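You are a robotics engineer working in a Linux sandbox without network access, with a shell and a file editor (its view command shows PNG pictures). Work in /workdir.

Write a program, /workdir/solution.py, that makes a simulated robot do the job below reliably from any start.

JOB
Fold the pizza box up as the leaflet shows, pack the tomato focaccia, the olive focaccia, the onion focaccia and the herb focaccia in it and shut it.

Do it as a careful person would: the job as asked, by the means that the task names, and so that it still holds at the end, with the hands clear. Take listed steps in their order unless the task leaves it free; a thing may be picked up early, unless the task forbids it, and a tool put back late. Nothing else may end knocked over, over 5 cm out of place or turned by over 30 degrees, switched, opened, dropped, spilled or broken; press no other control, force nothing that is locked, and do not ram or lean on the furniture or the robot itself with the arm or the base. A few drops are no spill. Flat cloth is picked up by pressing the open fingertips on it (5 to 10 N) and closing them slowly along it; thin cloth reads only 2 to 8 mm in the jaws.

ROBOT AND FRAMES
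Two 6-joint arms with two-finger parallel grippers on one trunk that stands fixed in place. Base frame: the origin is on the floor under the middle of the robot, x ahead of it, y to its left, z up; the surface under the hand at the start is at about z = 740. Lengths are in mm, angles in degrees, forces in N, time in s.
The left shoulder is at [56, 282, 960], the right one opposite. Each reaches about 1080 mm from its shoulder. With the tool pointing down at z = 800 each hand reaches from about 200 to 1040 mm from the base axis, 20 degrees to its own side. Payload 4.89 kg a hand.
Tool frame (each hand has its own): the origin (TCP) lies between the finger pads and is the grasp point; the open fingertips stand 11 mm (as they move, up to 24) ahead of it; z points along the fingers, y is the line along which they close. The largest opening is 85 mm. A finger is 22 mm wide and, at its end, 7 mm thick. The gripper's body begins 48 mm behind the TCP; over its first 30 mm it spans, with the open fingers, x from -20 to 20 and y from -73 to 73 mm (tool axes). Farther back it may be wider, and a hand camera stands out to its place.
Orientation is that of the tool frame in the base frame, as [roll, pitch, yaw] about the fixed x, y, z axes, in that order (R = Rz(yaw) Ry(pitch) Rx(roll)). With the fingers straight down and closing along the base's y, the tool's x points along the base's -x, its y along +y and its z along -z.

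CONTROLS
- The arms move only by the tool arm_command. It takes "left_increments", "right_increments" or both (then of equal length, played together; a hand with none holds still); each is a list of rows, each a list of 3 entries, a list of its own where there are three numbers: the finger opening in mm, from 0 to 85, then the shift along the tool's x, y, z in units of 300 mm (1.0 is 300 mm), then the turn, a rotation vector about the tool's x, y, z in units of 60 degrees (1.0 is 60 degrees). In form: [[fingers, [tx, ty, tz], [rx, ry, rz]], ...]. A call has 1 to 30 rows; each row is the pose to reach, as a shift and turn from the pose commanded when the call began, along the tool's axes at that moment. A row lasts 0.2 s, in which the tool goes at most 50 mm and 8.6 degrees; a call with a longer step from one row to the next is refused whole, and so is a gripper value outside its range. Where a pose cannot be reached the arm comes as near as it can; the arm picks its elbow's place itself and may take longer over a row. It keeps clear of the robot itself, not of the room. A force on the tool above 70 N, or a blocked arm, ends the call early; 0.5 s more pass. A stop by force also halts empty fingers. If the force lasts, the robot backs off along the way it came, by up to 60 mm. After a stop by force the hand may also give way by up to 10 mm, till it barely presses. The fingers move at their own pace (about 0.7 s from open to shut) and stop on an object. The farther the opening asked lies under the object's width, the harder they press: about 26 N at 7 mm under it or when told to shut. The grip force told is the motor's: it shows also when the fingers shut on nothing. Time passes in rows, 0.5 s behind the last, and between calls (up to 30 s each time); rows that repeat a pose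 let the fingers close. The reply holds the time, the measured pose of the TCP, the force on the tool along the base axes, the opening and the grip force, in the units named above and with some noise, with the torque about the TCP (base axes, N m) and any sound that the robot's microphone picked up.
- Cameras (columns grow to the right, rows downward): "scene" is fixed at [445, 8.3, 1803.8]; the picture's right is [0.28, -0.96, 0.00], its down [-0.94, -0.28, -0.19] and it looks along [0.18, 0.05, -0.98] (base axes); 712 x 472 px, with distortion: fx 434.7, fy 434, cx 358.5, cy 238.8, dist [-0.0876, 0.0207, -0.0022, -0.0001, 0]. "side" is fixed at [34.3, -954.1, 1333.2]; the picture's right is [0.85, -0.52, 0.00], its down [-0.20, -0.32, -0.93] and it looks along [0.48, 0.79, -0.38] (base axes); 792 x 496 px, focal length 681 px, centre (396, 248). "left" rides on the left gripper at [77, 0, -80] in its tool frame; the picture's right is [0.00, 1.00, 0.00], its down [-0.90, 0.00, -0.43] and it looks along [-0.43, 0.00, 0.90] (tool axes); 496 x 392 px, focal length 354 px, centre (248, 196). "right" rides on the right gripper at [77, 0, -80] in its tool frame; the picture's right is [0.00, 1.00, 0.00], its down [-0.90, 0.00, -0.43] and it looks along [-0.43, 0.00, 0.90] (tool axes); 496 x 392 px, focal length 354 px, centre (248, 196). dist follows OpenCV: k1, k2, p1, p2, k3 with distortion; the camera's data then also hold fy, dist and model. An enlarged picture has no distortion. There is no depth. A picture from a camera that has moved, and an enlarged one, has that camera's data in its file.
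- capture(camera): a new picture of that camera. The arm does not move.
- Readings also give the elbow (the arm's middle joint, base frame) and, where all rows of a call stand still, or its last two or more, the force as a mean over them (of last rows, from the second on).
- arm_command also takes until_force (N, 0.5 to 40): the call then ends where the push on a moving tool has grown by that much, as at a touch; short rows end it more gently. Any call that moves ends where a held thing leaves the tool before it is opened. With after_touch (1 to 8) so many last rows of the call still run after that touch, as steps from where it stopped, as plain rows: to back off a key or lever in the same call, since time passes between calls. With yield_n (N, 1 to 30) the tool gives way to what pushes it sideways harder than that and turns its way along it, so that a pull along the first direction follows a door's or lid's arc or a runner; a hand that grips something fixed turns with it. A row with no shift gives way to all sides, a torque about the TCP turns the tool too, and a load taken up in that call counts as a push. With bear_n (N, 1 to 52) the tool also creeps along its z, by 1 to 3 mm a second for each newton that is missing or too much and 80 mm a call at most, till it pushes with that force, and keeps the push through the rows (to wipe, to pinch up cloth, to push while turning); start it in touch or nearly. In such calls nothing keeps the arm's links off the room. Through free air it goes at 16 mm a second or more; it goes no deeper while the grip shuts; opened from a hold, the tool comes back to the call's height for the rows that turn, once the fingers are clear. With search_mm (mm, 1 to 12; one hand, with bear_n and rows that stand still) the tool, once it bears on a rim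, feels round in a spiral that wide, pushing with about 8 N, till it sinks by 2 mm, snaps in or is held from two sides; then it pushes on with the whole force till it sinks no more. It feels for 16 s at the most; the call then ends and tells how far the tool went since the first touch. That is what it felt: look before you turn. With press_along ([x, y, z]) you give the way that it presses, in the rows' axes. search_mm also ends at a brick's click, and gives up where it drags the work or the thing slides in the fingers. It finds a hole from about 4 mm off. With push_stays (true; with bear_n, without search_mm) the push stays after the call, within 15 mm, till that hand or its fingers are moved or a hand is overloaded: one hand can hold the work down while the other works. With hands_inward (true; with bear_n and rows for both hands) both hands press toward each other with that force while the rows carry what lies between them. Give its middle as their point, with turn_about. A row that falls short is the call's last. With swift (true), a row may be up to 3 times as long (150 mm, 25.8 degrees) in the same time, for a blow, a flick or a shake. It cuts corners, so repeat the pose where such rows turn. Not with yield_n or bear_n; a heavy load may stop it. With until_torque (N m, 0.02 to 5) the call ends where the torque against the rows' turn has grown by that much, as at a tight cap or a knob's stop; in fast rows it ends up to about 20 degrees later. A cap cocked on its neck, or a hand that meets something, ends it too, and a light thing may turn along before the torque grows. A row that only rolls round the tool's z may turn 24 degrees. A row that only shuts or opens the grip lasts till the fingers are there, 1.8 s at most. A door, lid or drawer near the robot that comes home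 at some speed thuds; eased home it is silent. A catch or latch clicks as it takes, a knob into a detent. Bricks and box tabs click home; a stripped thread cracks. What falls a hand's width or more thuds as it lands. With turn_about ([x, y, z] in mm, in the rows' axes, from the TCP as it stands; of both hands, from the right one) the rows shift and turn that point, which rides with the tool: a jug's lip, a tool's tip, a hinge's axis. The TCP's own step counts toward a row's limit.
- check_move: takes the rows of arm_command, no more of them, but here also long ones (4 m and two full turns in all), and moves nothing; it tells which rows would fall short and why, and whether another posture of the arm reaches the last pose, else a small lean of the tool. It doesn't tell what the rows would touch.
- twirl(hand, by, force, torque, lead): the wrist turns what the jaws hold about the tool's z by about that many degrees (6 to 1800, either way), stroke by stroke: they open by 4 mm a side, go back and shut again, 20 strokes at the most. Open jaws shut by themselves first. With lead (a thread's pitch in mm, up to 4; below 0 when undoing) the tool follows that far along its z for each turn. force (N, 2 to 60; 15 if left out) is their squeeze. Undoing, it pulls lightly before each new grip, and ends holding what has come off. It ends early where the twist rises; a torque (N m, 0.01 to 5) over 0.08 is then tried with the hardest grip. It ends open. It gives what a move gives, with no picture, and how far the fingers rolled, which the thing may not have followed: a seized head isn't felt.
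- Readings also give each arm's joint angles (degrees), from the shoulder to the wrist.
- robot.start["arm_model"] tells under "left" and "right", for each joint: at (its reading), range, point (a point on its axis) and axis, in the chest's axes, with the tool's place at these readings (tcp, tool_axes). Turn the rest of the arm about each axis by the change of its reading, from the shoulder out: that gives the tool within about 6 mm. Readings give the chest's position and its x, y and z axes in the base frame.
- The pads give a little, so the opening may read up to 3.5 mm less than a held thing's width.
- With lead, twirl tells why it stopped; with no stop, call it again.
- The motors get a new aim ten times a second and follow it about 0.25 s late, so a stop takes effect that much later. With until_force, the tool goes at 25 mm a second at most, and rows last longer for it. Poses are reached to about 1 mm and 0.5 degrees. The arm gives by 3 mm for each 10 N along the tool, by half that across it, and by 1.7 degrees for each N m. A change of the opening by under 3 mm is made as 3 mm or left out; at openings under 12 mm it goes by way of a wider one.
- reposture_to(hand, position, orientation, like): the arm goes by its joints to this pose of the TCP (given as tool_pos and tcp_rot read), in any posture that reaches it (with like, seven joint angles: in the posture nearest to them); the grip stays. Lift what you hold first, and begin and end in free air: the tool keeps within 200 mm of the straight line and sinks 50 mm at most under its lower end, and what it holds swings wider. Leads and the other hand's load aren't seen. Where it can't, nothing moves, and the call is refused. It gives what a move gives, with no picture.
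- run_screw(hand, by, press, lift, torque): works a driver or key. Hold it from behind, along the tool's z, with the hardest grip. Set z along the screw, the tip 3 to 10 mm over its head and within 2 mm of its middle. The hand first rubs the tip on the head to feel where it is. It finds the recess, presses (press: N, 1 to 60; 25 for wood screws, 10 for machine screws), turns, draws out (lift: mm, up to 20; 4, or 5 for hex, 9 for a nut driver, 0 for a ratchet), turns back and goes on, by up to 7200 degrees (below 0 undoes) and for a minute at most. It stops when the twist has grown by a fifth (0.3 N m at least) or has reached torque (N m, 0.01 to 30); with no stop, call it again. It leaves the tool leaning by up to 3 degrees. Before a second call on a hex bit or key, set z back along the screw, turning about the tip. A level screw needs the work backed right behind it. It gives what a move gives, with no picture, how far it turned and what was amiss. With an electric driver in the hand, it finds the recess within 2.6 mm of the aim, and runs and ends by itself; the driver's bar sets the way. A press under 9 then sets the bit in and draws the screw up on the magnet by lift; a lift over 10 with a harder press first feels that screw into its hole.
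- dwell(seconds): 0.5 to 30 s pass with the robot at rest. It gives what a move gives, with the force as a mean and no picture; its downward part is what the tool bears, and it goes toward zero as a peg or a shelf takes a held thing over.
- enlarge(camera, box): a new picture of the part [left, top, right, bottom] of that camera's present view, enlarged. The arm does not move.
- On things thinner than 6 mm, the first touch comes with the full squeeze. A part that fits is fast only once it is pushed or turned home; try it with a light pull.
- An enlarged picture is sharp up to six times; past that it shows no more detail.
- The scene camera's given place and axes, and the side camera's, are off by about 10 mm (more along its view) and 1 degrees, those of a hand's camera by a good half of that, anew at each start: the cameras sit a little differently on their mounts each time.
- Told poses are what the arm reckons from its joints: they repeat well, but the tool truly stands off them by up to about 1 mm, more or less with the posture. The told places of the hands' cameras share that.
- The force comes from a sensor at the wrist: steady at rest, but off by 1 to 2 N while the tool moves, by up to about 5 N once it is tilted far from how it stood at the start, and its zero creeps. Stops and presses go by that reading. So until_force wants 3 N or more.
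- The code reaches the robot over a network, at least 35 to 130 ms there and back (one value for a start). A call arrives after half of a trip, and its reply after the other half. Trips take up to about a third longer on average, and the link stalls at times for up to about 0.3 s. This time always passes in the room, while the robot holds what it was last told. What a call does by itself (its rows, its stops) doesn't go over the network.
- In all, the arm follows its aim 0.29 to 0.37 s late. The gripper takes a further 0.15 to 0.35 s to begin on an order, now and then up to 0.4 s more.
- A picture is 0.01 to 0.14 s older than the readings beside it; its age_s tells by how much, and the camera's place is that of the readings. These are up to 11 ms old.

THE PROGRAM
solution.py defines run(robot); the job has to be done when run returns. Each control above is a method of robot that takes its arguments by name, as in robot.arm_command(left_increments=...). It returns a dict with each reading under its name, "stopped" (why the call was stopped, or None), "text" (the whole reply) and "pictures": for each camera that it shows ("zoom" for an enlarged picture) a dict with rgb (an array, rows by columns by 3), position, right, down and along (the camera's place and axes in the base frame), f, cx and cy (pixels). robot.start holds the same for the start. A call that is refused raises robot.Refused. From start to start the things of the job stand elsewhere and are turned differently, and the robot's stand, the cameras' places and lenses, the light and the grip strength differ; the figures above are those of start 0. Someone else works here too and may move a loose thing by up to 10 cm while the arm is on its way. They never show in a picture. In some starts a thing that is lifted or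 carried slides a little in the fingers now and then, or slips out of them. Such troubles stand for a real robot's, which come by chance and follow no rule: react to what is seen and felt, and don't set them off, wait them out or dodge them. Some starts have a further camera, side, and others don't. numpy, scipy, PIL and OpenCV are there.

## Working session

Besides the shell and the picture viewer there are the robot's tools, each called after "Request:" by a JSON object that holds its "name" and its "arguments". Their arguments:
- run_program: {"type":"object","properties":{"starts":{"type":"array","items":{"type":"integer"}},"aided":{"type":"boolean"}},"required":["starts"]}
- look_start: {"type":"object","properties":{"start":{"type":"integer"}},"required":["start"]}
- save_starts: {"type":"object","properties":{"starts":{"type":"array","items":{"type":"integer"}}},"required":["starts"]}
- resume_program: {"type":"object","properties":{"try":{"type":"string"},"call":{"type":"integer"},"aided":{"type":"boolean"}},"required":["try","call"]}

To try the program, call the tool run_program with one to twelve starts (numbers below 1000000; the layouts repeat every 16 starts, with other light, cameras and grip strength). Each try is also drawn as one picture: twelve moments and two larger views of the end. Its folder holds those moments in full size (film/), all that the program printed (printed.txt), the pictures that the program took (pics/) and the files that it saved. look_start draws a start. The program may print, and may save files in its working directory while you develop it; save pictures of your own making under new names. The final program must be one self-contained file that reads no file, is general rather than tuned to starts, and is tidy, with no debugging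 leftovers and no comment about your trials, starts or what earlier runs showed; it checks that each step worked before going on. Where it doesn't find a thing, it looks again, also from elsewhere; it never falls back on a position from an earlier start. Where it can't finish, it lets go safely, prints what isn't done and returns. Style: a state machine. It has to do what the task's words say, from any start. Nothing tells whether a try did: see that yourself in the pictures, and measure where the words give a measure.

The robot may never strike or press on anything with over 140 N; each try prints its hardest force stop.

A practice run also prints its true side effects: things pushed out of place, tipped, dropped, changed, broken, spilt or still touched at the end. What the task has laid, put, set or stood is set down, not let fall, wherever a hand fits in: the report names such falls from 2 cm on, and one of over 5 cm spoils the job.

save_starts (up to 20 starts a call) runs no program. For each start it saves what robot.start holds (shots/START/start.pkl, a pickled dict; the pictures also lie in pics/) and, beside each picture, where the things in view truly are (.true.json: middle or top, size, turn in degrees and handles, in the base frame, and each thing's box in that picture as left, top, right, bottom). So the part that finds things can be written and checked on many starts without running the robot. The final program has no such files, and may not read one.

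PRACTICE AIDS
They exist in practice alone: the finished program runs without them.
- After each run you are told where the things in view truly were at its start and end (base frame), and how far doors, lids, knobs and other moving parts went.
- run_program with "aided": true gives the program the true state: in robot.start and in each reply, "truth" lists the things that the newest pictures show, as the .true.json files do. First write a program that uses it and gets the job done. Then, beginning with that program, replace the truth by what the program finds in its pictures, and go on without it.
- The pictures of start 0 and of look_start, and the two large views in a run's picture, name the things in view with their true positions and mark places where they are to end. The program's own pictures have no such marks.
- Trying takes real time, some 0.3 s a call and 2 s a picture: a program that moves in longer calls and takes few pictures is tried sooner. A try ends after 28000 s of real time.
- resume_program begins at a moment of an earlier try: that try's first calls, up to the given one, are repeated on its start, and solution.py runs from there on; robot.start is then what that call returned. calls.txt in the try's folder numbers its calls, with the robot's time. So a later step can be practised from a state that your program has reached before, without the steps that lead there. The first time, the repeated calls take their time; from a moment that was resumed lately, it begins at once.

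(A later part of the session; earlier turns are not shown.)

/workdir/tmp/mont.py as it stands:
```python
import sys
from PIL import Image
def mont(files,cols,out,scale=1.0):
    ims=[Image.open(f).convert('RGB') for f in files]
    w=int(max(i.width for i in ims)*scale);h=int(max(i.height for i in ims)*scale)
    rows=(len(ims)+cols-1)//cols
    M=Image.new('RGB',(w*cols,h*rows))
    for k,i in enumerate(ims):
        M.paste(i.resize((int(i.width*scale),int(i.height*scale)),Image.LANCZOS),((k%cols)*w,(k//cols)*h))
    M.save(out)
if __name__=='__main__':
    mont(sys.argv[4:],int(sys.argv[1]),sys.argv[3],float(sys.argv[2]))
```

Request:
{"name": "run_program", "arguments": {"starts": [4800,4817,4834,4851,4868,4885,4902,4919,4936,4953,4970,4987], "aided": false}}

```text
start 4800: the program ran to its end; ended at 863 s after 446 calls; force stops 0; side effects: none; picture: runs/080_start4800/film.png
truly, at the start (base frame, mm): pizza box middle [623.0, 130.0, 741.0], turned -4.0 degrees; tomato focaccia middle [816.0, -169.0, 760.0], turned 113.0 degrees; pizza box inside top [624.0, 132.0, 743.0], turned -4.0 degrees; olive focaccia middle [744.0, -205.0, 760.0], turned 107.0 degrees; onion focaccia middle [666.0, -225.0, 760.0], turned 113.0 degrees; herb focaccia middle [594.0, -261.0, 760.0], turned 107.0 degrees; pizza box left side middle [508.0, 137.0, 741.0], turned to 0.0 degrees (shut 90.0, open 0.0); pizza box back wall middle [631.0, 251.0, 741.0], turned to -0.0 degrees (shut 90.0, open 0.0); pizza box front wall middle [616.0, 9.0, 741.0], turned to -0.0 degrees (shut 90.0, open 0.0); pizza box left back ear middle [516.0, 257.0, 741.0], turned to 0.0 degrees (shut 90.0, open 0.0); pizza box left front ear middle [501.0, 15.0, 741.0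], turned to -0.0 degrees (shut 90.0, open 0.0); pizza box right side middle [739.0, 123.0, 741.0], turned to 0.0 degrees (shut 90.0, open 0.0); pizza box wall top middle [614.0, -18.0, 741.0], turned to -0.0 degrees (shut 90.0, open 0.0); pizza box inner wall middle [612.0, -45.0, 741.0], turned to 0.0 degrees (shut 90.0, open 0.0); pizza box right back ear middle [746.0, 243.0, 741.0], turned to 0.0 degrees (shut 90.0, open 0.0); pizza box right front ear middle [731.0, 1.0, 741.0], turned to -0.0 degrees (shut 90.0, open 0.0)
truly, at the end (base frame, mm): pizza box middle [581.0, 92.0, 741.0], turned -2.0 degrees; tomato focaccia middle [622.0, 128.0, 753.0], turned 178.0 degrees; pizza box inside top [581.0, 93.0, 743.0], turned -2.0 degrees; olive focaccia middle [545.0, 131.0, 753.0], turned -2.0 degrees; onion focaccia middle [620.0, 62.0, 753.0], turned 178.0 degrees; herb focaccia middle [542.0, 64.0, 753.0], turned 178.0 degrees; pizza box left back ear middle [519.0, 187.0, 766.0], turned to 89.4 degrees (shut 90.0, open 0.0); pizza box back wall middle [584.0, 189.0, 766.0], turned to 87.5 degrees (shut 90.0, open 0.0)
truly, parts that move: pizza box left side turns from 90 (shut) to 0 (open) degrees: 0 at the start, -0.1 to 137.6 on the way, 89.4 at the end; pizza box back wall turns from 90 (shut) to 0 (open) degrees: -0 at the start, -0.2 to 90.5 on the way, 87.5 at the end; pizza box front wall turns from 90 (shut) to 0 (open) degrees: -0 at the start, -0 to 92 on the way, 89.4 at the end; pizza box left back ear turns from 90 (shut) to 0 (open) degrees: 0 at the start, -6.4 to 146.9 on the way, 89.4 at the end; pizza box left front ear turns from 90 (shut) to 0 (open) degrees: -0 at the start, -6.4 to 141.1 on the way, 89.6 at the end; pizza box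 right side turns from 90 (shut) to 0 (open) degrees: 0 at the start, 0 to 138.1 on the way, 89.4 at the end; pizza box wall top turns from 90 (shut) to 0 (open) degrees: -0 at the start, -0 to 97.8 on the way, 87.7 at the end; pizza box inner wall turns from 90 (shut) to 0 (open) degrees: 0 at the start, -0.1 to 107.9 on the way, 91.4 at the end
The box is folded, packed and shut.

start 4817: the program ran to its end; ended at 833 s after 448 calls; force stops 0; side effects: none; picture: runs/080_start4817/film.png
truly, at the start (base frame, mm): pizza box middle [621.0, 51.0, 741.0], turned 12.0 degrees; tomato focaccia middle [831.0, -122.0, 760.0], turned -161.0 degrees; pizza box inside top [621.0, 53.0, 743.0], turned 12.0 degrees; olive focaccia middle [860.0, -196.0, 760.0], turned -167.0 degrees; onion focaccia middle [874.0, -276.0, 760.0], turned -161.0 degrees; herb focaccia middle [903.0, -351.0, 760.0], turned -167.0 degrees; pizza box left back ear middle [484.0, 145.0, 741.0], turned to 0.0 degrees (shut 90.0, open 0.0); pizza box back wall middle [597.0, 169.0, 741.0], turned to -0.0 degrees (shut 90.0, open 0.0); pizza box left side middle [508.0, 28.0, 741.0], turned to 0.0 degrees (shut 90.0, open 0.0); pizza box left front ear middle [533.0, -92.0, 741.0], turned to -0.0 degrees (shut 90.0, open 0.0); pizza box left lid wing middle [469.0, 264.0, 741.0], turned to 0.0 degrees (shut 90.0, open 0.0); pizza box lid middle [573.0, 283.0, 741.0], turned to 0.0 degrees (shut 90.0, open 0.0); pizza box inner wall middle [657.0, -120.0, 741.0], turned to 0.0 degrees (shut 90.0, open 0.0); pizza box right back ear middle [710.0, 193.0, 741.0], turned to 0.0 degrees (shut 90.0, open 0.0); pizza box right side middle [735.0, 75.0, 741.0], turned to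 0.0 degrees (shut 90.0, open 0.0); pizza box front wall middle [646.0, -67.0, 741.0], turned to -0.0 degrees (shut 90.0, open 0.0)
truly, at the end (base frame, mm): pizza box middle [592.0, 90.0, 741.0], turned 0.0 degrees; tomato focaccia middle [630.0, 128.0, 753.0], turned -180.0 degrees; pizza box inside top [592.0, 91.0, 743.0], turned 0.0 degrees; olive focaccia middle [552.0, 126.0, 753.0], turned -180.0 degrees; onion focaccia middle [630.0, 61.0, 753.0], turned -180.0 degrees; herb focaccia middle [553.0, 60.0, 753.0], turned -180.0 degrees; pizza box left back ear middle [527.0, 183.0, 766.0], turned to 89.4 degrees (shut 90.0, open 0.0); pizza box back wall middle [591.0, 187.0, 766.0], turned to 87.5 degrees (shut 90.0, open 0.0)
truly, parts that move: pizza box left back ear turns from 90 (shut) to 0 (open) degrees: 0 at the start, -7.4 to 147.1 on the way, 89.4 at the end; pizza box back wall turns from 90 (shut) to 0 (open) degrees: -0 at the start, -0.4 to 90.5 on the way, 87.5 at the end; pizza box left side turns from 90 (shut) to 0 (open) degrees: 0 at the start, 0 to 138.1 on the way, 89.4 at the end; pizza box left front ear turns from 90 (shut) to 0 (open) degrees: -0 at the start, -7.4 to 141.6 on the way, 89.6 at the end; pizza box left lid wing turns from 90 (shut) to 0 (open) degrees: 0 at the start, -0.6 to 155.4 on the way, 90 at the end; pizza box lid turns from 90 (shut) to 0 (open) degrees: 0 at the start, -0.8 to 93.9 on the way, 93.9 at the end; pizza box inner wall turns from 90 (shut) to 0 (open) degrees: 0 at the start, 0 to 108.1 on the way, 91.5 at the end; pizza box right back ear turns from 90 (shut) to 0 (open) degrees: 0 at the start, -8.4 to 146.5 on the way, 89.4 at the end
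The box is folded, packed and shut.

start 4834: the program ran to its end; ended at 895 s after 450 calls; force stops 0; side effects: none; picture: runs/080_start4834/film.png
truly, at the start (base frame, mm): pizza box middle [837.0, 133.0, 741.0], turned 15.0 degrees; tomato focaccia middle [765.0, -355.0, 760.0], turned -25.0 degrees; pizza box inside top [836.0, 135.0, 743.0], turned 15.0 degrees; olive focaccia middle [795.0, -281.0, 760.0], turned -31.0 degrees; onion focaccia middle [840.0, -214.0, 760.0], turned -25.0 degrees; herb focaccia middle [871.0, -139.0, 760.0], turned -31.0 degrees; pizza box left back ear middle [695.0, 221.0, 741.0], turned to 0.0 degrees (shut 90.0, open 0.0); pizza box left side middle [725.0, 104.0, 741.0], turned to 0.0 degrees (shut 90.0, open 0.0); pizza box left lid wing middle [674.0, 338.0, 741.0], turned to 0.0 degrees (shut 90.0, open 0.0); pizza box left front ear middle [756.0, -14.0, 741.0], turned to -0.0 degrees (shut 90.0, open 0.0); pizza box back wall middle [806.0, 250.0, 741.0], turned to -0.0 degrees (shut 90.0, open 0.0); focaccia board middle [818.0, -247.0, 745.0], turned -28.0 degrees; pizza box lid middle [777.0, 362.0, 741.0], turned to 0.0 degrees (shut 90.0, open 0.0); pizza box front wall middle [867.0, 16.0, 741.0], turned to -0.0 degrees (shut 90.0, open 0.0); pizza box wall top middle [874.0, -10.0, 741.0], turned to -0.0 degrees (shut 90.0, open 0.0)
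truly, at the end (base frame, mm): pizza box middle [743.0, 94.0, 741.0], turned 0.0 degrees; tomato focaccia middle [781.0, 132.0, 753.0], turned 0.0 degrees; pizza box inside top [743.0, 96.0, 743.0], turned 0.0 degrees; olive focaccia middle [703.0, 132.0, 753.0], turned 0.0 degrees; onion focaccia middle [782.0, 65.0, 753.0], turned 0.0 degrees; herb focaccia middle [704.0, 65.0, 753.0], turned -1.0 degrees
truly, parts that move: pizza box left back ear turns from 90 (shut) to 0 (open) degrees: 0 at the start, -8.8 to 148.5 on the way, 89.4 at the end; pizza box left side turns from 90 (shut) to 0 (open) degrees: 0 at the start, 0 to 138.7 on the way, 89.5 at the end; pizza box left lid wing turns from 90 (shut) to 0 (open) degrees: 0 at the start, -0.6 to 154.5 on the way, 89.7 at the end; pizza box left front ear turns from 90 (shut) to 0 (open) degrees: -0 at the start, -8.8 to 141.6 on the way, 89.6 at the end; pizza box back wall turns from 90 (shut) to 0 (open) degrees: -0 at the start, -0.2 to 90.5 on the way, 87.5 at the end; pizza box lid turns from 90 (shut) to 0 (open) degrees: 0 at the start, -0.8 to 94.3 on the way, 94.3 at the end; pizza box front wall turns from 90 (shut) to 0 (open) degrees: -0 at the start, -0 to 92 on the way, 89.4 at the end; pizza box wall top turns from 90 (shut) to 0 (open) degrees: -0 at the start, -0 to 97.4 on the way, 89.1 at the end
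The box is folded, packed and shut.

start 4851: the program ran to its end; ended at 988 s after 493 calls; force stops 0; side effects: none; picture: runs/080_start4851/film.png
truly, at the start (base frame, mm): pizza box middle [750.0, 148.0, 741.0], turned 5.0 degrees; tomato focaccia middle [744.0, -224.0, 760.0], turned -89.0 degrees; pizza box inside top [750.0, 150.0, 743.0], turned 5.0 degrees; olive focaccia middle [824.0, -218.0, 760.0], turned -95.0 degrees; onion focaccia middle [904.0, -229.0, 760.0], turned -89.0 degrees; herb focaccia middle [984.0, -223.0, 760.0], turned -95.0 degrees; pizza box left side middle [635.0, 138.0, 741.0], turned to 0.0 degrees (shut 90.0, open 0.0); pizza box left back ear middle [624.0, 257.0, 741.0], turned to 0.0 degrees (shut 90.0, open 0.0); pizza box left front ear middle [647.0, 16.0, 741.0], turned to -0.0 degrees (shut 90.0, open 0.0); focaccia board middle [864.0, -224.0, 745.0], turned -92.0 degrees; pizza box back wall middle [739.0, 269.0, 741.0], turned to -0.0 degrees (shut 90.0, open 0.0); pizza box front wall middle [761.0, 28.0, 741.0], turned to -0.0 degrees (shut 90.0, open 0.0); pizza box wall top middle [764.0, 1.0, 741.0], turned to -0.0 degrees (shut 90.0, open 0.0); pizza box inner wall middle [766.0, -26.0, 741.0], turned to 0.0 degrees (shut 90.0, open 0.0); pizza box left lid wing middle [623.0, 377.0, 741.0], turned to 0.0 degrees (shut 90.0, open 0.0); pizza box right side middle [865.0, 159.0, 741.0], turned to 0.0 degrees (shut 90.0, open 0.0)
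truly, at the end (base frame, mm): pizza box middle [694.0, 94.0, 741.0], turned 0.0 degrees; tomato focaccia middle [734.0, 132.0, 753.0], turned 180.0 degrees; pizza box inside top [694.0, 96.0, 743.0], turned 0.0 degrees; olive focaccia middle [658.0, 132.0, 753.0], turned 180.0 degrees; onion focaccia middle [734.0, 65.0, 753.0], turned 180.0 degrees; herb focaccia middle [656.0, 65.0, 753.0], turned 180.0 degrees; pizza box left back ear middle [630.0, 188.0, 766.0], turned to 89.4 degrees (shut 90.0, open 0.0)
truly, parts that move: pizza box left side turns from 90 (shut) to 0 (open) degrees: 0 at the start, 0 to 137.9 on the way, 89.5 at the end; pizza box left back ear turns from 90 (shut) to 0 (open) degrees: 0 at the start, -7 to 148.8 on the way, 89.4 at the end; pizza box left front ear turns from 90 (shut) to 0 (open) degrees: -0 at the start, -7.1 to 142.6 on the way, 89.6 at the end; pizza box back wall turns from 90 (shut) to 0 (open) degrees: -0 at the start, -0.2 to 90.5 on the way, 87.5 at the end; pizza box front wall turns from 90 (shut) to 0 (open) degrees: -0 at the start, -0 to 92.8 on the way, 89.4 at the end; pizza box wall top turns from 90 (shut) to 0 (open) degrees: -0 at the start, -0 to 87.3 on the way, 86.8 at the end; pizza box inner wall turns from 90 (shut) to 0 (open) degrees: 0 at the start, 0 to 121.9 on the way, 92.4 at the end; pizza box left lid wing turns from 90 (shut) to 0 (open) degrees: 0 at the start, -0.3 to 155.1 on the way, 89.7 at the end
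The box is folded, packed and shut.

start 4868: the program ran to its end; ended at 866 s after 456 calls; force stops 0; side effects: none; picture: runs/080_start4868/film.png
truly, at the start (base frame, mm): pizza box middle [764.0, 229.0, 741.0], turned 1.0 degrees; tomato focaccia middle [983.0, -279.0, 760.0], turned 46.0 degrees; pizza box inside top [764.0, 231.0, 743.0], turned 1.0 degrees; olive focaccia middle [923.0, -226.0, 760.0], turned 40.0 degrees; onion focaccia middle [874.0, -162.0, 760.0], turned 46.0 degrees; herb focaccia middle [814.0, -108.0, 760.0], turned 40.0 degrees; pizza box left side middle [649.0, 226.0, 741.0], turned to 0.0 degrees (shut 90.0, open 0.0); pizza box left back ear middle [646.0, 346.0, 741.0], turned to 0.0 degrees (shut 90.0, open 0.0); pizza box left front ear middle [652.0, 104.0, 741.0], turned to -0.0 degrees (shut 90.0, open 0.0); pizza box back wall middle [761.0, 350.0, 741.0], turned to -0.0 degrees (shut 90.0, open 0.0); pizza box front wall middle [768.0, 108.0, 741.0], turned to -0.0 degrees (shut 90.0, open 0.0); pizza box left lid wing middle [653.0, 466.0, 741.0], turned to 0.0 degrees (shut 90.0, open 0.0); pizza box wall top middle [768.0, 81.0, 741.0], turned to -0.0 degrees (shut 90.0, open 0.0); pizza box inner wall middle [769.0, 54.0, 741.0], turned to 0.0 degrees (shut 90.0, open 0.0); pizza box lid middle [758.0, 465.0, 741.0], turned to 0.0 degrees (shut 90.0, open 0.0); pizza box right side middle [880.0, 232.0, 741.0], turned to 0.0 degrees (shut 90.0, open 0.0)
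truly, at the end (base frame, mm): pizza box middle [749.0, 111.0, 741.0], turned 1.0 degrees; tomato focaccia middle [791.0, 150.0, 753.0], turned 1.0 degrees; pizza box inside top [749.0, 112.0, 743.0], turned 1.0 degrees; olive focaccia middle [710.0, 148.0, 753.0], turned 1.0 degrees; onion focaccia middle [789.0, 83.0, 753.0], turned 1.0 degrees; herb focaccia middle [711.0, 82.0, 753.0], turned 1.0 degrees
truly, parts that move: pizza box left side turns from 90 (shut) to 0 (open) degrees: 0 at the start, -0.1 to 138.5 on the way, 89.5 at the end; pizza box left back ear turns from 90 (shut) to 0 (open) degrees: 0 at the start, -8.2 to 148.4 on the way, 89.4 at the end; pizza box left front ear turns from 90 (shut) to 0 (open) degrees: -0 at the start, -8.3 to 143.7 on the way, 89.6 at the end; pizza box back wall turns from 90 (shut) to 0 (open) degrees: -0 at the start, -0.2 to 90.5 on the way, 87.5 at the end; pizza box front wall turns from 90 (shut) to 0 (open) degrees: -0 at the start, -0 to 92 on the way, 89.4 at the end; pizza box left lid wing turns from 90 (shut) to 0 (open) degrees: 0 at the start, 0 to 155.5 on the way, 89.7 at the end; pizza box wall top turns from 90 (shut) to 0 (open) degrees: -0 at the start, -0 to 87.1 on the way, 86.5 at the end; pizza box inner wall turns from 90 (shut) to 0 (open) degrees: 0 at the start, 0 to 120.4 on the way, 92.7 at the end
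The box is folded, packed and shut.

start 4885: the program ran to its end; ended at 936 s after 479 calls; force stops 0; side effects: none; picture: runs/080_start4885/film.png
truly, at the start (base frame, mm): pizza box middle [792.0, 42.0, 741.0], turned -5.0 degrees; tomato focaccia middle [918.0, -383.0, 760.0], turned -30.0 degrees; pizza box inside top [793.0, 43.0, 743.0], turned -5.0 degrees; olive focaccia middle [954.0, -312.0, 760.0], turned -36.0 degrees; onion focaccia middle [1004.0, -249.0, 760.0], turned -30.0 degrees; herb focaccia middle [1040.0, -177.0, 760.0], turned -36.0 degrees; pizza box left side middle [677.0, 52.0, 741.0], turned to 0.0 degrees (shut 90.0, open 0.0); pizza box left back ear middle [688.0, 172.0, 741.0], turned to 0.0 degrees (shut 90.0, open 0.0); pizza box left front ear middle [667.0, -70.0, 741.0], turned to -0.0 degrees (shut 90.0, open 0.0); pizza box left lid wing middle [708.0, 290.0, 741.0], turned to 0.0 degrees (shut 90.0, open 0.0); pizza box back wall middle [803.0, 162.0, 741.0], turned to -0.0 degrees (shut 90.0, open 0.0); pizza box front wall middle [782.0, -79.0, 741.0], turned to -0.0 degrees (shut 90.0, open 0.0); pizza box wall top middle [780.0, -106.0, 741.0], turned to -0.0 degrees (shut 90.0, open 0.0); pizza box inner wall middle [777.0, -133.0, 741.0], turned to 0.0 degrees (shut 90.0, open 0.0); pizza box lid middle [813.0, 277.0, 741.0], turned to 0.0 degrees (shut 90.0, open 0.0); pizza box right side middle [908.0, 32.0, 741.0], turned to 0.0 degrees (shut 90.0, open 0.0)
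truly, at the end (base frame, mm): pizza box middle [693.0, 179.0, 741.0], turned -4.0 degrees; tomato focaccia middle [737.0, 214.0, 753.0], turned -5.0 degrees; pizza box inside top [693.0, 181.0, 743.0], turned -4.0 degrees; olive focaccia middle [657.0, 220.0, 753.0], turned -5.0 degrees; onion focaccia middle [731.0, 148.0, 753.0], turned -5.0 degrees; herb focaccia middle [649.0, 154.0, 753.0], turned -4.0 degrees; pizza box left back ear middle [635.0, 277.0, 766.0], turned to 89.5 degrees (shut 90.0, open 0.0); pizza box left lid wing middle [606.0, 190.0, 768.0], turned to 89.3 degrees (shut 90.0, open 0.0); pizza box left side middle [601.0, 186.0, 766.0], turned to 89.5 degrees (shut 90.0, open 0.0); pizza box back wall middle [700.0, 277.0, 766.0], turned to 87.5 degrees (shut 90.0, open 0.0)
truly, parts that move: pizza box left side turns from 90 (shut) to 0 (open) degrees: 0 at the start, 0 to 138.5 on the way, 89.5 at the end; pizza box left back ear turns from 90 (shut) to 0 (open) degrees: 0 at the start, -8.3 to 148.3 on the way, 89.5 at the end; pizza box left front ear turns from 90 (shut) to 0 (open) degrees: -0 at the start, -8.4 to 143.9 on the way, 89.6 at the end; pizza box left lid wing turns from 90 (shut) to 0 (open) degrees: 0 at the start, 0 to 155.5 on the way, 89.3 at the end; pizza box back wall turns from 90 (shut) to 0 (open) degrees: -0 at the start, -0.2 to 90.5 on the way, 87.5 at the end; pizza box front wall turns from 90 (shut) to 0 (open) degrees: -0 at the start, -0 to 92.7 on the way, 89.4 at the end; pizza box wall top turns from 90 (shut) to 0 (open) degrees: -0 at the start, -0 to 86.5 on the way, 86.4 at the end; pizza box inner wall turns from 90 (shut) to 0 (open) degrees: 0 at the start, 0 to 120.2 on the way, 92.8 at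 the end
put_piece: the hand with the focaccia was stopped: stopped in row 3 (right hand): the force on the tool changed by as much as was asked; the commanded pose now lies on the row's line, as far along as the tool got
The box is folded, packed and shut.

start 4902: the program ran to its end; ended at 906 s after 477 calls; force stops 0; side effects: none; picture: runs/080_start4902/film.png
truly, at the start (base frame, mm): pizza box middle [627.0, 121.0, 741.0], turned -3.0 degrees; tomato focaccia middle [767.0, -153.0, 760.0], turned -168.0 degrees; pizza box inside top [627.0, 123.0, 743.0], turned -3.0 degrees; olive focaccia middle [787.0, -231.0, 760.0], turned -174.0 degrees; onion focaccia middle [792.0, -311.0, 760.0], turned -168.0 degrees; herb focaccia middle [812.0, -389.0, 760.0], turned -174.0 degrees; pizza box left side middle [512.0, 127.0, 741.0], turned to 0.0 degrees (shut 90.0, open 0.0); pizza box left back ear middle [517.0, 247.0, 741.0], turned to 0.0 degrees (shut 90.0, open 0.0); pizza box left front ear middle [506.0, 4.0, 741.0], turned to -0.0 degrees (shut 90.0, open 0.0); pizza box back wall middle [633.0, 242.0, 741.0], turned to -0.0 degrees (shut 90.0, open 0.0); pizza box front wall middle [621.0, 0.0, 741.0], turned to -0.0 degrees (shut 90.0, open 0.0); pizza box wall top middle [620.0, -27.0, 741.0], turned to -0.0 degrees (shut 90.0, open 0.0); pizza box right side middle [743.0, 116.0, 741.0], turned to 0.0 degrees (shut 90.0, open 0.0); pizza box inner wall middle [619.0, -54.0, 741.0], turned to 0.0 degrees (shut 90.0, open 0.0); pizza box right back ear middle [748.0, 236.0, 741.0], turned to 0.0 degrees (shut 90.0, open 0.0); pizza box left lid wing middle [533.0, 365.0, 741.0], turned to 0.0 degrees (shut 90.0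, open 0.0)
truly, at the end (base frame, mm): pizza box middle [585.0, 92.0, 741.0], turned -1.0 degrees; tomato focaccia middle [626.0, 127.0, 753.0], turned 179.0 degrees; pizza box inside top [585.0, 93.0, 743.0], turned -1.0 degrees; olive focaccia middle [549.0, 130.0, 753.0], turned 179.0 degrees; onion focaccia middle [624.0, 61.0, 753.0], turned 179.0 degrees; herb focaccia middle [546.0, 63.0, 753.0], turned 179.0 degrees; pizza box left back ear middle [522.0, 186.0, 766.0], turned to 89.4 degrees (shut 90.0, open 0.0); pizza box back wall middle [587.0, 189.0, 766.0], turned to 87.5 degrees (shut 90.0, open 0.0)
truly, parts that move: pizza box left side turns from 90 (shut) to 0 (open) degrees: 0 at the start, -0.1 to 138.5 on the way, 89.4 at the end; pizza box left back ear turns from 90 (shut) to 0 (open) degrees: 0 at the start, -8.4 to 148.5 on the way, 89.4 at the end; pizza box left front ear turns from 90 (shut) to 0 (open) degrees: -0 at the start, -8.4 to 142.5 on the way, 89.6 at the end; pizza box back wall turns from 90 (shut) to 0 (open) degrees: -0 at the start, -0.5 to 90.5 on the way, 87.5 at the end; pizza box front wall turns from 90 (shut) to 0 (open) degrees: -0 at the start, -0 to 92.8 on the way, 89.4 at the end; pizza box wall top turns from 90 (shut) to 0 (open) degrees: -0 at the start, -0 to 87.4 on the way, 87.3 at the end; pizza box right side turns from 90 (shut) to 0 (open) degrees: 0 at the start, 0 to 138.2 on the way, 89.4 at the end; pizza box inner wall turns from 90 (shut) to 0 (open) degrees: 0 at the start, 0 to 121.6 on the way, 91.9 at the end
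The box is folded, packed and shut.

start 4919: the program ran to its end; ended at 892 s after 466 calls; force stops 0; side effects: none; picture: runs/080_start4919/film.png
truly, at the start (base frame, mm): pizza box middle [773.0, 162.0, 741.0], turned -11.0 degrees; tomato focaccia middle [780.0, -274.0, 760.0], turned -117.0 degrees; pizza box inside top [773.0, 164.0, 743.0], turned -11.0 degrees; olive focaccia middle [853.0, -308.0, 760.0], turned -123.0 degrees; onion focaccia middle [918.0, -355.0, 760.0], turned -117.0 degrees; herb focaccia middle [991.0, -388.0, 760.0], turned -123.0 degrees; pizza box left front ear middle [635.0, 65.0, 741.0], turned to -0.0 degrees (shut 90.0, open 0.0); pizza box left side middle [659.0, 185.0, 741.0], turned to 0.0 degrees (shut 90.0, open 0.0); pizza box front wall middle [749.0, 44.0, 741.0], turned to -0.0 degrees (shut 90.0, open 0.0); pizza box wall top middle [744.0, 17.0, 741.0], turned to -0.0 degrees (shut 90.0, open 0.0); pizza box inner wall middle [738.0, -9.0, 741.0], turned to 0.0 degrees (shut 90.0, open 0.0); pizza box left back ear middle [683.0, 303.0, 741.0], turned to 0.0 degrees (shut 90.0, open 0.0); pizza box back wall middle [796.0, 281.0, 741.0], turned to -0.0 degrees (shut 90.0, open 0.0); focaccia board middle [885.0, -331.0, 745.0], turned -120.0 degrees; pizza box right front ear middle [862.0, 20.0, 741.0], turned to -0.0 degrees (shut 90.0, open 0.0)
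truly, at the end (base frame, mm): pizza box middle [689.0, 92.0, 741.0], turned -2.0 degrees; tomato focaccia middle [731.0, 128.0, 753.0], turned 178.0 degrees; pizza box inside top [689.0, 93.0, 743.0], turned -2.0 degrees; olive focaccia middle [653.0, 129.0, 753.0], turned 178.0 degrees; onion focaccia middle [730.0, 60.0, 753.0], turned 178.0 degrees; herb focaccia middle [653.0, 63.0, 753.0], turned 178.0 degrees; pizza box left back ear middle [627.0, 187.0, 766.0], turned to 89.4 degrees (shut 90.0, open 0.0)
truly, parts that move: pizza box left front ear turns from 90 (shut) to 0 (open) degrees: -0 at the start, -9.3 to 142.2 on the way, 89.6 at the end; pizza box left side turns from 90 (shut) to 0 (open) degrees: 0 at the start, 0 to 139 on the way, 89.5 at the end; pizza box front wall turns from 90 (shut) to 0 (open) degrees: -0 at the start, -0 to 92.6 on the way, 89.4 at the end; pizza box wall top turns from 90 (shut) to 0 (open) degrees: -0 at the start, -0 to 87.3 on the way, 87.1 at the end; pizza box inner wall turns from 90 (shut) to 0 (open) degrees: 0 at the start, -0.1 to 121.8 on the way, 92 at the end; pizza box left back ear turns from 90 (shut) to 0 (open) degrees: 0 at the start, -9.3 to 149.2 on the way, 89.4 at the end; pizza box back wall turns from 90 (shut) to 0 (open) degrees: -0 at the start, -0.2 to 90.5 on the way, 87.5 at the end; pizza box right front ear turns from 90 (shut) to 0 (open) degrees: -0 at the start, -8 to 141 on the way, 89.6 at the end
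The box is folded, packed and shut.

start 4936: the program ran to its end; ended at 864 s after 456 calls; force stops 0; side effects: none; picture: runs/080_start4936/film.png
truly, at the start (base frame, mm): pizza box middle [797.0, -2.0, 741.0], turned -12.0 degrees; tomato focaccia middle [930.0, -487.0, 760.0], turned 18.0 degrees; pizza box inside top [797.0, 0.0, 743.0], turned -12.0 degrees; olive focaccia middle [902.0, -411.0, 760.0], turned 12.0 degrees; onion focaccia middle [889.0, -332.0, 760.0], turned 18.0 degrees; herb focaccia middle [861.0, -257.0, 760.0], turned 12.0 degrees; pizza box left side middle [684.0, 22.0, 741.0], turned to 0.0 degrees (shut 90.0, open 0.0); pizza box left front ear middle [658.0, -97.0, 741.0], turned to -0.0 degrees (shut 90.0, open 0.0); pizza box left back ear middle [709.0, 140.0, 741.0], turned to 0.0 degrees (shut 90.0, open 0.0); pizza box inner wall middle [761.0, -173.0, 741.0], turned to 0.0 degrees (shut 90.0, open 0.0); focaccia board middle [896.0, -372.0, 745.0], turned 15.0 degrees; pizza box wall top middle [766.0, -146.0, 741.0], turned to -0.0 degrees (shut 90.0, open 0.0); pizza box front wall middle [772.0, -120.0, 741.0], turned to -0.0 degrees (shut 90.0, open 0.0); pizza box back wall middle [822.0, 117.0, 741.0], turned to -0.0 degrees (shut 90.0, open 0.0); pizza box left lid wing middle [743.0, 255.0, 741.0], turned to 0.0 degrees (shut 90.0, open 0.0)
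truly, at the end (base frame, mm): pizza box middle [742.0, 91.0, 741.0], turned -2.0 degrees; tomato focaccia middle [783.0, 128.0, 753.0], turned -3.0 degrees; pizza box inside top [742.0, 93.0, 743.0], turned -2.0 degrees; olive focaccia middle [706.0, 132.0, 753.0], turned -3.0 degrees; onion focaccia middle [781.0, 62.0, 753.0], turned -3.0 degrees; herb focaccia middle [702.0, 66.0, 753.0], turned -3.0 degrees
truly, parts that move: pizza box left side turns from 90 (shut) to 0 (open) degrees: 0 at the start, -0.1 to 138.5 on the way, 89.5 at the end; pizza box left front ear turns from 90 (shut) to 0 (open) degrees: -0 at the start, -8.2 to 143.7 on the way, 89.6 at the end; pizza box left back ear turns from 90 (shut) to 0 (open) degrees: 0 at the start, -8.2 to 147.5 on the way, 89.4 at the end; pizza box inner wall turns from 90 (shut) to 0 (open) degrees: 0 at the start, 0 to 122.4 on the way, 92.7 at the end; pizza box wall top turns from 90 (shut) to 0 (open) degrees: -0 at the start, -0 to 86.6 on the way, 86.5 at the end; pizza box front wall turns from 90 (shut) to 0 (open) degrees: -0 at the start, -0 to 91.4 on the way, 89.4 at the end; pizza box back wall turns from 90 (shut) to 0 (open) degrees: -0 at the start, -0.4 to 90.5 on the way, 87.5 at the end; pizza box left lid wing turns from 90 (shut) to 0 (open) degrees: 0 at the start, 0 to 154.5 on the way, 89.6 at the end
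The box is folded, packed and shut.

start 4953: the program ran to its end; ended at 869 s after 461 calls; force stops 0; side effects: none; picture: runs/080_start4953/film.png
truly, at the start (base frame, mm): pizza box middle [741.0, 265.0, 741.0], turned -7.0 degrees; tomato focaccia middle [837.0, -354.0, 760.0], turned 35.0 degrees; pizza box inside top [741.0, 266.0, 743.0], turned -7.0 degrees; olive focaccia middle [788.0, -290.0, 760.0], turned 29.0 degrees; onion focaccia middle [752.0, -218.0, 760.0], turned 35.0 degrees; herb focaccia middle [704.0, -154.0, 760.0], turned 29.0 degrees; pizza box left front ear middle [611.0, 157.0, 741.0], turned to -0.0 degrees (shut 90.0, open 0.0); pizza box front wall middle [726.0, 145.0, 741.0], turned to -0.0 degrees (shut 90.0, open 0.0); pizza box wall top middle [723.0, 117.0, 741.0], turned to -0.0 degrees (shut 90.0, open 0.0); pizza box left side middle [626.0, 278.0, 741.0], turned to 0.0 degrees (shut 90.0, open 0.0); pizza box inner wall middle [720.0, 91.0, 741.0], turned to 0.0 degrees (shut 90.0, open 0.0); pizza box right front ear middle [841.0, 129.0, 741.0], turned to -0.0 degrees (shut 90.0, open 0.0); pizza box left back ear middle [640.0, 398.0, 741.0], turned to 0.0 degrees (shut 90.0, open 0.0); pizza box right side middle [856.0, 251.0, 741.0], turned to 0.0 degrees (shut 90.0, open 0.0); focaccia board middle [770.0, -254.0, 745.0], turned 32.0 degrees; pizza box back wall middle [755.0, 384.0, 741.0], turned to -0.0 degrees (shut 90.0, open 0.0)
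truly, at the end (base frame, mm): pizza box middle [638.0, 100.0, 741.0], turned -1.0 degrees; tomato focaccia middle [678.0, 137.0, 753.0], turned -1.0 degrees; pizza box inside top [638.0, 101.0, 743.0], turned -1.0 degrees; olive focaccia middle [600.0, 137.0, 753.0], turned -1.0 degrees; onion focaccia middle [677.0, 70.0, 753.0], turned -1.0 degrees; herb focaccia middle [598.0, 71.0, 753.0], turned -1.0 degrees; pizza box left back ear middle [575.0, 194.0, 766.0], turned to 89.4 degrees (shut 90.0, open 0.0); pizza box back wall middle [640.0, 197.0, 766.0], turned to 87.5 degrees (shut 90.0, open 0.0)
truly, parts that move: pizza box left front ear turns from 90 (shut) to 0 (open) degrees: -0 at the start, -8.4 to 141.5 on the way, 89.6 at the end; pizza box front wall turns from 90 (shut) to 0 (open) degrees: -0 at the start, -0 to 91.4 on the way, 89.4 at the end; pizza box wall top turns from 90 (shut) to 0 (open) degrees: -0 at the start, -0 to 98.4 on the way, 88.7 at the end; pizza box left side turns from 90 (shut) to 0 (open) degrees: 0 at the start, -0.1 to 138.5 on the way, 89.5 at the end; pizza box inner wall turns from 90 (shut) to 0 (open) degrees: 0 at the start, -0.3 to 108.7 on the way, 90.5 at the end; pizza box right front ear turns from 90 (shut) to 0 (open) degrees: -0 at the start, -9.4 to 141.7 on the way, 89.6 at the end; pizza box left back ear turns from 90 (shut) to 0 (open) degrees: 0 at the start, -8.4 to 149.3 on the way, 89.4 at the end; pizza box right side turns from 90 (shut) to 0 (open) degrees: 0 at the start, 0 to 139 on the way, 89.5 at the end
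The box is folded, packed and shut.

start 4970: the program ran to its end; ended at 939 s after 479 calls; force stops 0; side effects: none; picture: runs/080_start4970/film.png
truly, at the start (base frame, mm): pizza box middle [800.0, 233.0, 741.0], turned 7.0 degrees; tomato focaccia middle [999.0, -326.0, 760.0], turned 13.0 degrees; pizza box inside top [799.0, 235.0, 743.0], turned 7.0 degrees; olive focaccia middle [978.0, -249.0, 760.0], turned 7.0 degrees; onion focaccia middle [973.0, -169.0, 760.0], turned 13.0 degrees; herb focaccia middle [951.0, -91.0, 760.0], turned 7.0 degrees; pizza box left back ear middle [670.0, 338.0, 741.0], turned to 0.0 degrees (shut 90.0, open 0.0); pizza box back wall middle [784.0, 353.0, 741.0], turned to -0.0 degrees (shut 90.0, open 0.0); pizza box left lid wing middle [664.0, 457.0, 741.0], turned to 0.0 degrees (shut 90.0, open 0.0); pizza box left side middle [685.0, 218.0, 741.0], turned to 0.0 degrees (shut 90.0, open 0.0); pizza box lid middle [769.0, 467.0, 741.0], turned to 0.0 degrees (shut 90.0, open 0.0); pizza box right back ear middle [899.0, 367.0, 741.0], turned to 0.0 degrees (shut 90.0, open 0.0); pizza box right lid wing middle [874.0, 484.0, 741.0], turned to 0.0 degrees (shut 90.0, open 0.0); pizza box right side middle [914.0, 248.0, 741.0], turned to 0.0 degrees (shut 90.0, open 0.0); pizza box lid flap middle [755.0, 578.0, 741.0], turned to 0.0 degrees (shut 90.0, open 0.0); pizza box left front ear middle [701.0, 97.0, 741.0], turned to -0.0 degrees (shut 90.0, open 0.0)
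truly, at the end (base frame, mm): pizza box middle [689.0, 92.0, 741.0], turned 0.0 degrees; tomato focaccia middle [730.0, 131.0, 753.0], turned -1.0 degrees; pizza box inside top [689.0, 94.0, 743.0], turned 0.0 degrees; olive focaccia middle [652.0, 133.0, 753.0], turned -1.0 degrees; onion focaccia middle [729.0, 65.0, 753.0], turned -1.0 degrees; herb focaccia middle [651.0, 66.0, 753.0], turned -1.0 degrees; pizza box left back ear middle [625.0, 186.0, 766.0], turned to 89.4 degrees (shut 90.0, open 0.0)
truly, parts that move: pizza box left back ear turns from 90 (shut) to 0 (open) degrees: 0 at the start, -8 to 147.5 on the way, 89.4 at the end; pizza box back wall turns from 90 (shut) to 0 (open) degrees: -0 at the start, -0.5 to 90.5 on the way, 87.5 at the end; pizza box left lid wing turns from 90 (shut) to 0 (open) degrees: 0 at the start, -0.6 to 155.7 on the way, 89.5 at the end; pizza box left side turns from 90 (shut) to 0 (open) degrees: 0 at the start, -0.1 to 138.4 on the way, 89.5 at the end; pizza box lid turns from 90 (shut) to 0 (open) degrees: 0 at the start, -0.8 to 94.1 on the way, 94.1 at the end; pizza box right back ear turns from 90 (shut) to 0 (open) degrees: 0 at the start, -9.8 to 149.1 on the way, 89.4 at the end; pizza box right lid wing turns from 90 (shut) to 0 (open) degrees: 0 at the start, 0 to 156.3 on the way, 92.2 at the end; pizza box right side turns from 90 (shut) to 0 (open) degrees: 0 at the start, 0 to 139.2 on the way, 89.5 at the end
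The box is folded, packed and shut.

start 4987: the program ran to its end; ended at 863 s after 450 calls; force stops 0; side effects: none; picture: runs/080_start4987/film.png
truly, at the start (base frame, mm): pizza box middle [822.0, 68.0, 741.0], turned 14.0 degrees; tomato focaccia middle [964.0, -252.0, 760.0], turned 84.0 degrees; pizza box inside top [821.0, 70.0, 743.0], turned 14.0 degrees; olive focaccia middle [884.0, -247.0, 760.0], turned 78.0 degrees; onion focaccia middle [806.0, -226.0, 760.0], turned 84.0 degrees; herb focaccia middle [726.0, -221.0, 760.0], turned 78.0 degrees; pizza box left back ear middle [680.0, 156.0, 741.0], turned to 0.0 degrees (shut 90.0, open 0.0); focaccia board middle [845.0, -236.0, 745.0], turned 81.0 degrees; pizza box left lid wing middle [660.0, 273.0, 741.0], turned to 0.0 degrees (shut 90.0, open 0.0); pizza box left side middle [710.0, 39.0, 741.0], turned to 0.0 degrees (shut 90.0, open 0.0); pizza box back wall middle [792.0, 185.0, 741.0], turned to -0.0 degrees (shut 90.0, open 0.0); pizza box lid middle [763.0, 297.0, 741.0], turned to 0.0 degrees (shut 90.0, open 0.0); pizza box left front ear middle [740.0, -79.0, 741.0], turned to -0.0 degrees (shut 90.0, open 0.0)
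truly, at the end (base frame, mm): pizza box middle [746.0, 109.0, 741.0], turned 0.0 degrees; tomato focaccia middle [785.0, 145.0, 753.0], turned 0.0 degrees; pizza box inside top [746.0, 110.0, 743.0], turned 0.0 degrees; olive focaccia middle [707.0, 146.0, 753.0], turned 0.0 degrees; onion focaccia middle [785.0, 79.0, 753.0], turned 0.0 degrees; herb focaccia middle [707.0, 80.0, 753.0], turned 0.0 degrees
truly, parts that move: pizza box left back ear turns from 90 (shut) to 0 (open) degrees: 0 at the start, -7.8 to 148.4 on the way, 89.4 at the end; pizza box left lid wing turns from 90 (shut) to 0 (open) degrees: 0 at the start, -0.4 to 154.7 on the way, 89.5 at the end; pizza box left side turns from 90 (shut) to 0 (open) degrees: 0 at the start, -0.1 to 138.3 on the way, 89.4 at the end; pizza box back wall turns from 90 (shut) to 0 (open) degrees: -0 at the start, -0.2 to 90.5 on the way, 87.4 at the end; pizza box lid turns from 90 (shut) to 0 (open) degrees: 0 at the start, -0.8 to 93.5 on the way, 93.5 at the end; pizza box left front ear turns from 90 (shut) to 0 (open) degrees: -0 at the start, -7.9 to 142.9 on the way, 89.6 at the end; pizza box lid flap turns from 90 (shut) to 0 (open) degrees: 0 at the start, 0 to 105.1 on the way, 86.2 at the end; pizza box front wall turns from 90 (shut) to 0 (open) degrees: -0 at the start, -0 to 92.1 on the way, 89.4 at the end
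The box is folded, packed and shut.
```

```bash
cd /workdir; ls runs/080_start4800/film | tr '\n' ' '; grep -n -E "^==|TROUBLE|goal|held|pcs" runs/080_start4885/log.txt | sed -n 1,200p | cut -c1-210 | grep -v -E "fold_(sides|back_ears|front_ears)"
```

```text
00_0s.png 01_29s.png 02_54s.png 03_87s.png 04_131s.png 05_201s.png 06_333s.png 07_423s.png 08_569s.png 09_644s.png 10_753s.png 11_863s.png 1:== survey @0 t=0
2:== calibrate @4 t=6
4:== place_blank @19 t=33
6: #23 goal [685.  90. 740.] [-106.8   47.5    0. ] -5.0 |  |
8:== place_blank @29 t=51
10: #34 goal [685.  90. 740.] [-4.9  9.8  0. ] -8.1 |  |
11:== place_blank @42 t=79
13: #47 goal [685.  90. 740.] [-1.6  9.1  0. ] -0.6 |  |
40:== fold_front @133 t=298
46:== fold_front @147 t=328
49:   STOP stopped in row 7 (right hand): the held thing left the tool; the commanded pose is now the measured one
51:   STOP stopped in row 3 (right hand): the held thing left the tool; the commanded pose is now the measured one
60:== check_front @174 t=383
62:== shift_box @183 t=400
64: #189 goal [679.2  90.  740. ] [-15.3   9.6   0. ] -1.6 |  |
66:== shift_box @195 t=420
68: #200 goal [682.  90. 740.] [0.3 1.3 0. ] -0.8 |  |
69:== fold_lid_edges @200 t=426
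73:== fold_lid_edges @220 t=476
77:== fold_lid_edges @234 t=511
81:== fold_lid_edges @248 t=544
83:== fold_back @252 t=550
86: #267 held |  |
87:== fold_back @270 t=592
89:== check_packing @273 t=595
91: #277 pcs25
92:== find_piece @277 t=602
93: #283 pcs26 tomato [ 914.5 -382.   750. ] 151 olive [ 951.4 -310.7  750. ] 145
94:== pick_piece @283 t=611
95: #286 pcs27 olive [ 951.1 -310.2  750. ] 145 tomato [ 914.7 -381.7  750. ] 150
98:== put_piece @295 t=627
100: #306 held28 tomato slide 0.5
101:   STOP stopped in row 7 (right hand): the held thing left the tool; the commanded pose is now the measured one
104:== check_packing @316 t=656
106: #320 pcs30 tomato [726.2 127.6 741.5] 178
107:== find_piece @320 t=662
108: #323 pcs31 olive [ 951.3 -310.   750. ] 144 onion [1000.4 -246.6  750. ] 151
109:== pick_piece @323 t=667
110: #326 pcs32 olive [ 950.8 -309.1  750. ] 145 onion [1000.3 -246.6  750. ] 150
113:== put_piece @335 t=682
115: #346 held33 olive slide 2.5
117:== check_packing @350 t=706
119: #354 pcs35 tomato [726.  125.7 741.5] 178 olive [647.  126.9 741.5] 179
120:== find_piece @354 t=711
121: #357 pcs36 herb [1036.4 -175.3  750. ] 144 onion [1000.6 -246.6  750. ] 150
122:== pick_piece @357 t=716
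123: #360 pcs37 herb [1035.8 -175.   750. ] 144 onion [1000.2 -246.5  750. ] 150
126:== put_piece @369 t=732
128: #380 held38 onion slide 1.5
130:== check_packing @384 t=754
132: #388 pcs40 onion [723.9  60.9 741.5] 178 tomato [726.6 127.6 741.5] 179 olive [647.3 126.2 741.5] 178
133:== find_piece @388 t=759
134: #391 pcs41 herb [1036.2 -174.3  750. ] 144
135:== pick_piece @391 t=765
136: #394 pcs42 herb [1035.4 -173.9  750. ] 144
139:== put_piece @403 t=781
141: #414 held43 herb slide 1.5
143: TROUBLE the hand with the focaccia was stopped: stopped in row 3 (right hand): the force on the tool changed by as much as was a ['put_piece:1411', 'bring:1407', 'carry:1387']
145:== check_packing @417 t=800
150: #430 pcs47
151:== put_piece @430 t=821
153: #440 held48 tomato slide 6.0
155:== check_packing @444 t=841
157: #448 pcs50 onion [728.9 148.7 741.5] 175 herb [647.8 155.1 741.5] 175 tomato [735.  215.1 741.5] 175 olive [656.  220.8 741.5] 175
158:== shut @448 t=847
160:== tuck @457 t=874
166:== check_lid @469 t=904
```

View /workdir/runs/080_start4885/film.png

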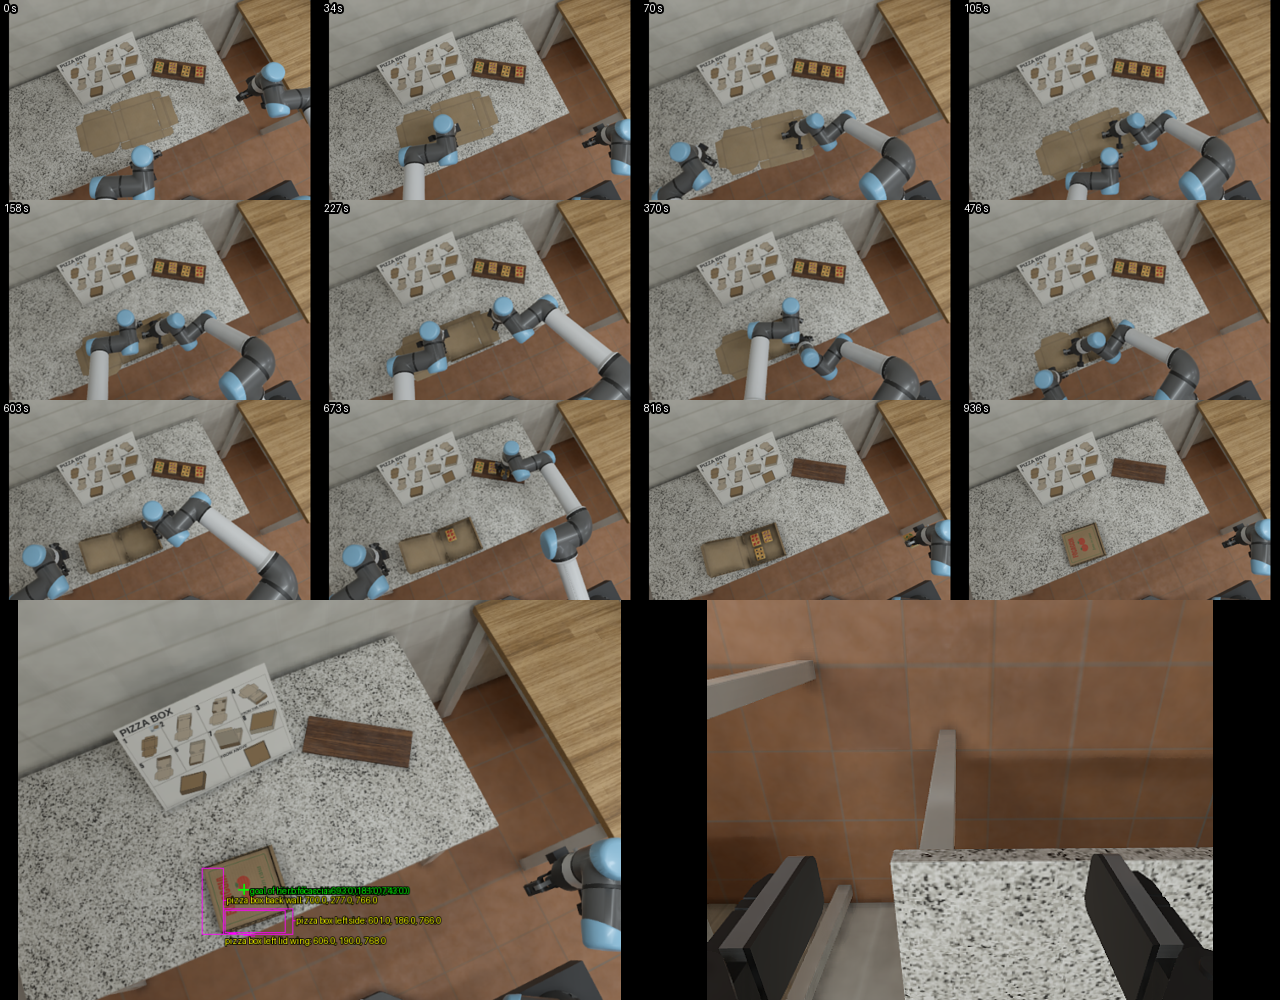

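```bash
cd /workdir; sed -n 130,175p runs/080_start4885/log.txt | cut -c1-200; ls runs/080_start4885/pics/*.png | tail -14 | xargs -n1 basename | tr '\n' ' '; cd runs/080_start4885/pics; python3 ../../../tmp/mont.py 3 0.8 /workdir/tmp/m.png $(ls *.png | awk -F_ '$1>=388 && $1<=448')
```

```text
== check_packing @384 t=754
 #388 see39 171 0.87 moved [ 0.4 -0.4] -0.0 | 
 #388 pcs40 onion [723.9  60.9 741.5] 178 tomato [726.6 127.6 741.5] 179 olive [647.3 126.2 741.5] 178
== find_piece @388 t=759
 #391 pcs41 herb [1036.2 -174.3  750. ] 144
== pick_piece @391 t=765
 #394 pcs42 herb [1035.4 -173.9  750. ] 144
 #397 gripped 46.2 3.1 |  | R [ 357.6 -256.3   22.3] F [-0.6 -2.2 -0.5]
 #403 feel 2.9 |  | R [ 357.6 -256.3   22.3] F [-0.4 -1.8  0.4]
== put_piece @403 t=781
 #412 feel 2.2 |  | R [-38.9 -27.5  68.2] F [-0.6 -1.7 -0.2]
 #414 held43 herb slide 1.5
   STOP stopped in row 3 (right hand): the force on the tool changed by as much as was asked; the commanded pose now l
 TROUBLE the hand with the focaccia was stopped: stopped in row 3 (right hand): the force on the tool changed by as much as was a ['put_piece:1411', 'bring:1407', 'carry:1387']
 #416 trouble |  | R [-39.1 -27.7  57.5] F [-0.8 -2.6 -1.1]
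== check_packing @417 t=800
 #420 see44 6 0.04 moved [17.8 80.9] -8.9 | 
 #423 see45 71 0.45 moved [ 9.9 45.5] 0.0 | 
 #427 moved? 0.6 0.2 [ 12. 100.   0.] |  |
 #430 see46 125 0.84 moved [-4.5 -9.8] 2.0 | 
 #430 pcs47
== put_piece @430 t=821
 #438 feel 1.4 |  | R [-38.6 -27.8  68. ] F [-0.6 -2.4 -0.4]
 #440 held48 tomato slide 6.0
 #442 set True 45.5 1.8 |  | R [-43.8 -28.1  15.1] F [ 0.  -1.6 -0.1]
== check_packing @444 t=841
 #448 see49 173 0.91 moved [ 0.2 -0.1] -0.1 | 
 #448 pcs50 onion [728.9 148.7 741.5] 175 herb [647.8 155.1 741.5] 175 tomato [735.  215.1 741.5] 175 olive [656.  220.8 741.5] 175
== shut @448 t=847
 #456 half |  | L [ 0.3 69.9 76.3] F [ 1.3 -0.8  2. ]
== tuck @457 t=874
 #459 low |  | L [ 0.3 60.5 53.8] F [0.9 0.9 1. ] R [   0.3 -149.4   80.9] F [ 1.1  0.8 -0.4]
 #460 tucked |  | L [ 0.3 61.6 54.1] F [0.  3.5 0.2] R [  0.5 -85.   66.4] F [-0.3 -3.6  0.1]
 #461 entered |  | L [ 1.1 61.2 48.1] F [-0.2  4.1  7.1] R [  0.4 -88.   54.5] F [ 1.1 -2.9 -1.1]
 #464 down |  | L [ 0.2 59.5 30.2] F [ 0.8 -0.9  2.4] R [   0.1 -159.4  110. ] F [ 0.8  0.9 -0.8]
 #468 flap 88.0 |  | L [ 0.1 59.6 30.2] F [ 0.1 -0.6  1.9]
== check_lid @469 t=904
 #475 see51 245 0.95 moved [ 0.4 -0.2] -0.1 BW=86 LID=98 | 
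 #475 end True |  |
404_right.png 424_right.png 433_right.png 436_right.png 439_right.png 460_right.png 466_right.png 469_right.png 473_scene.png 476_right.png 486_right.png 494_right.png 515_right.png 523_right.png 
```

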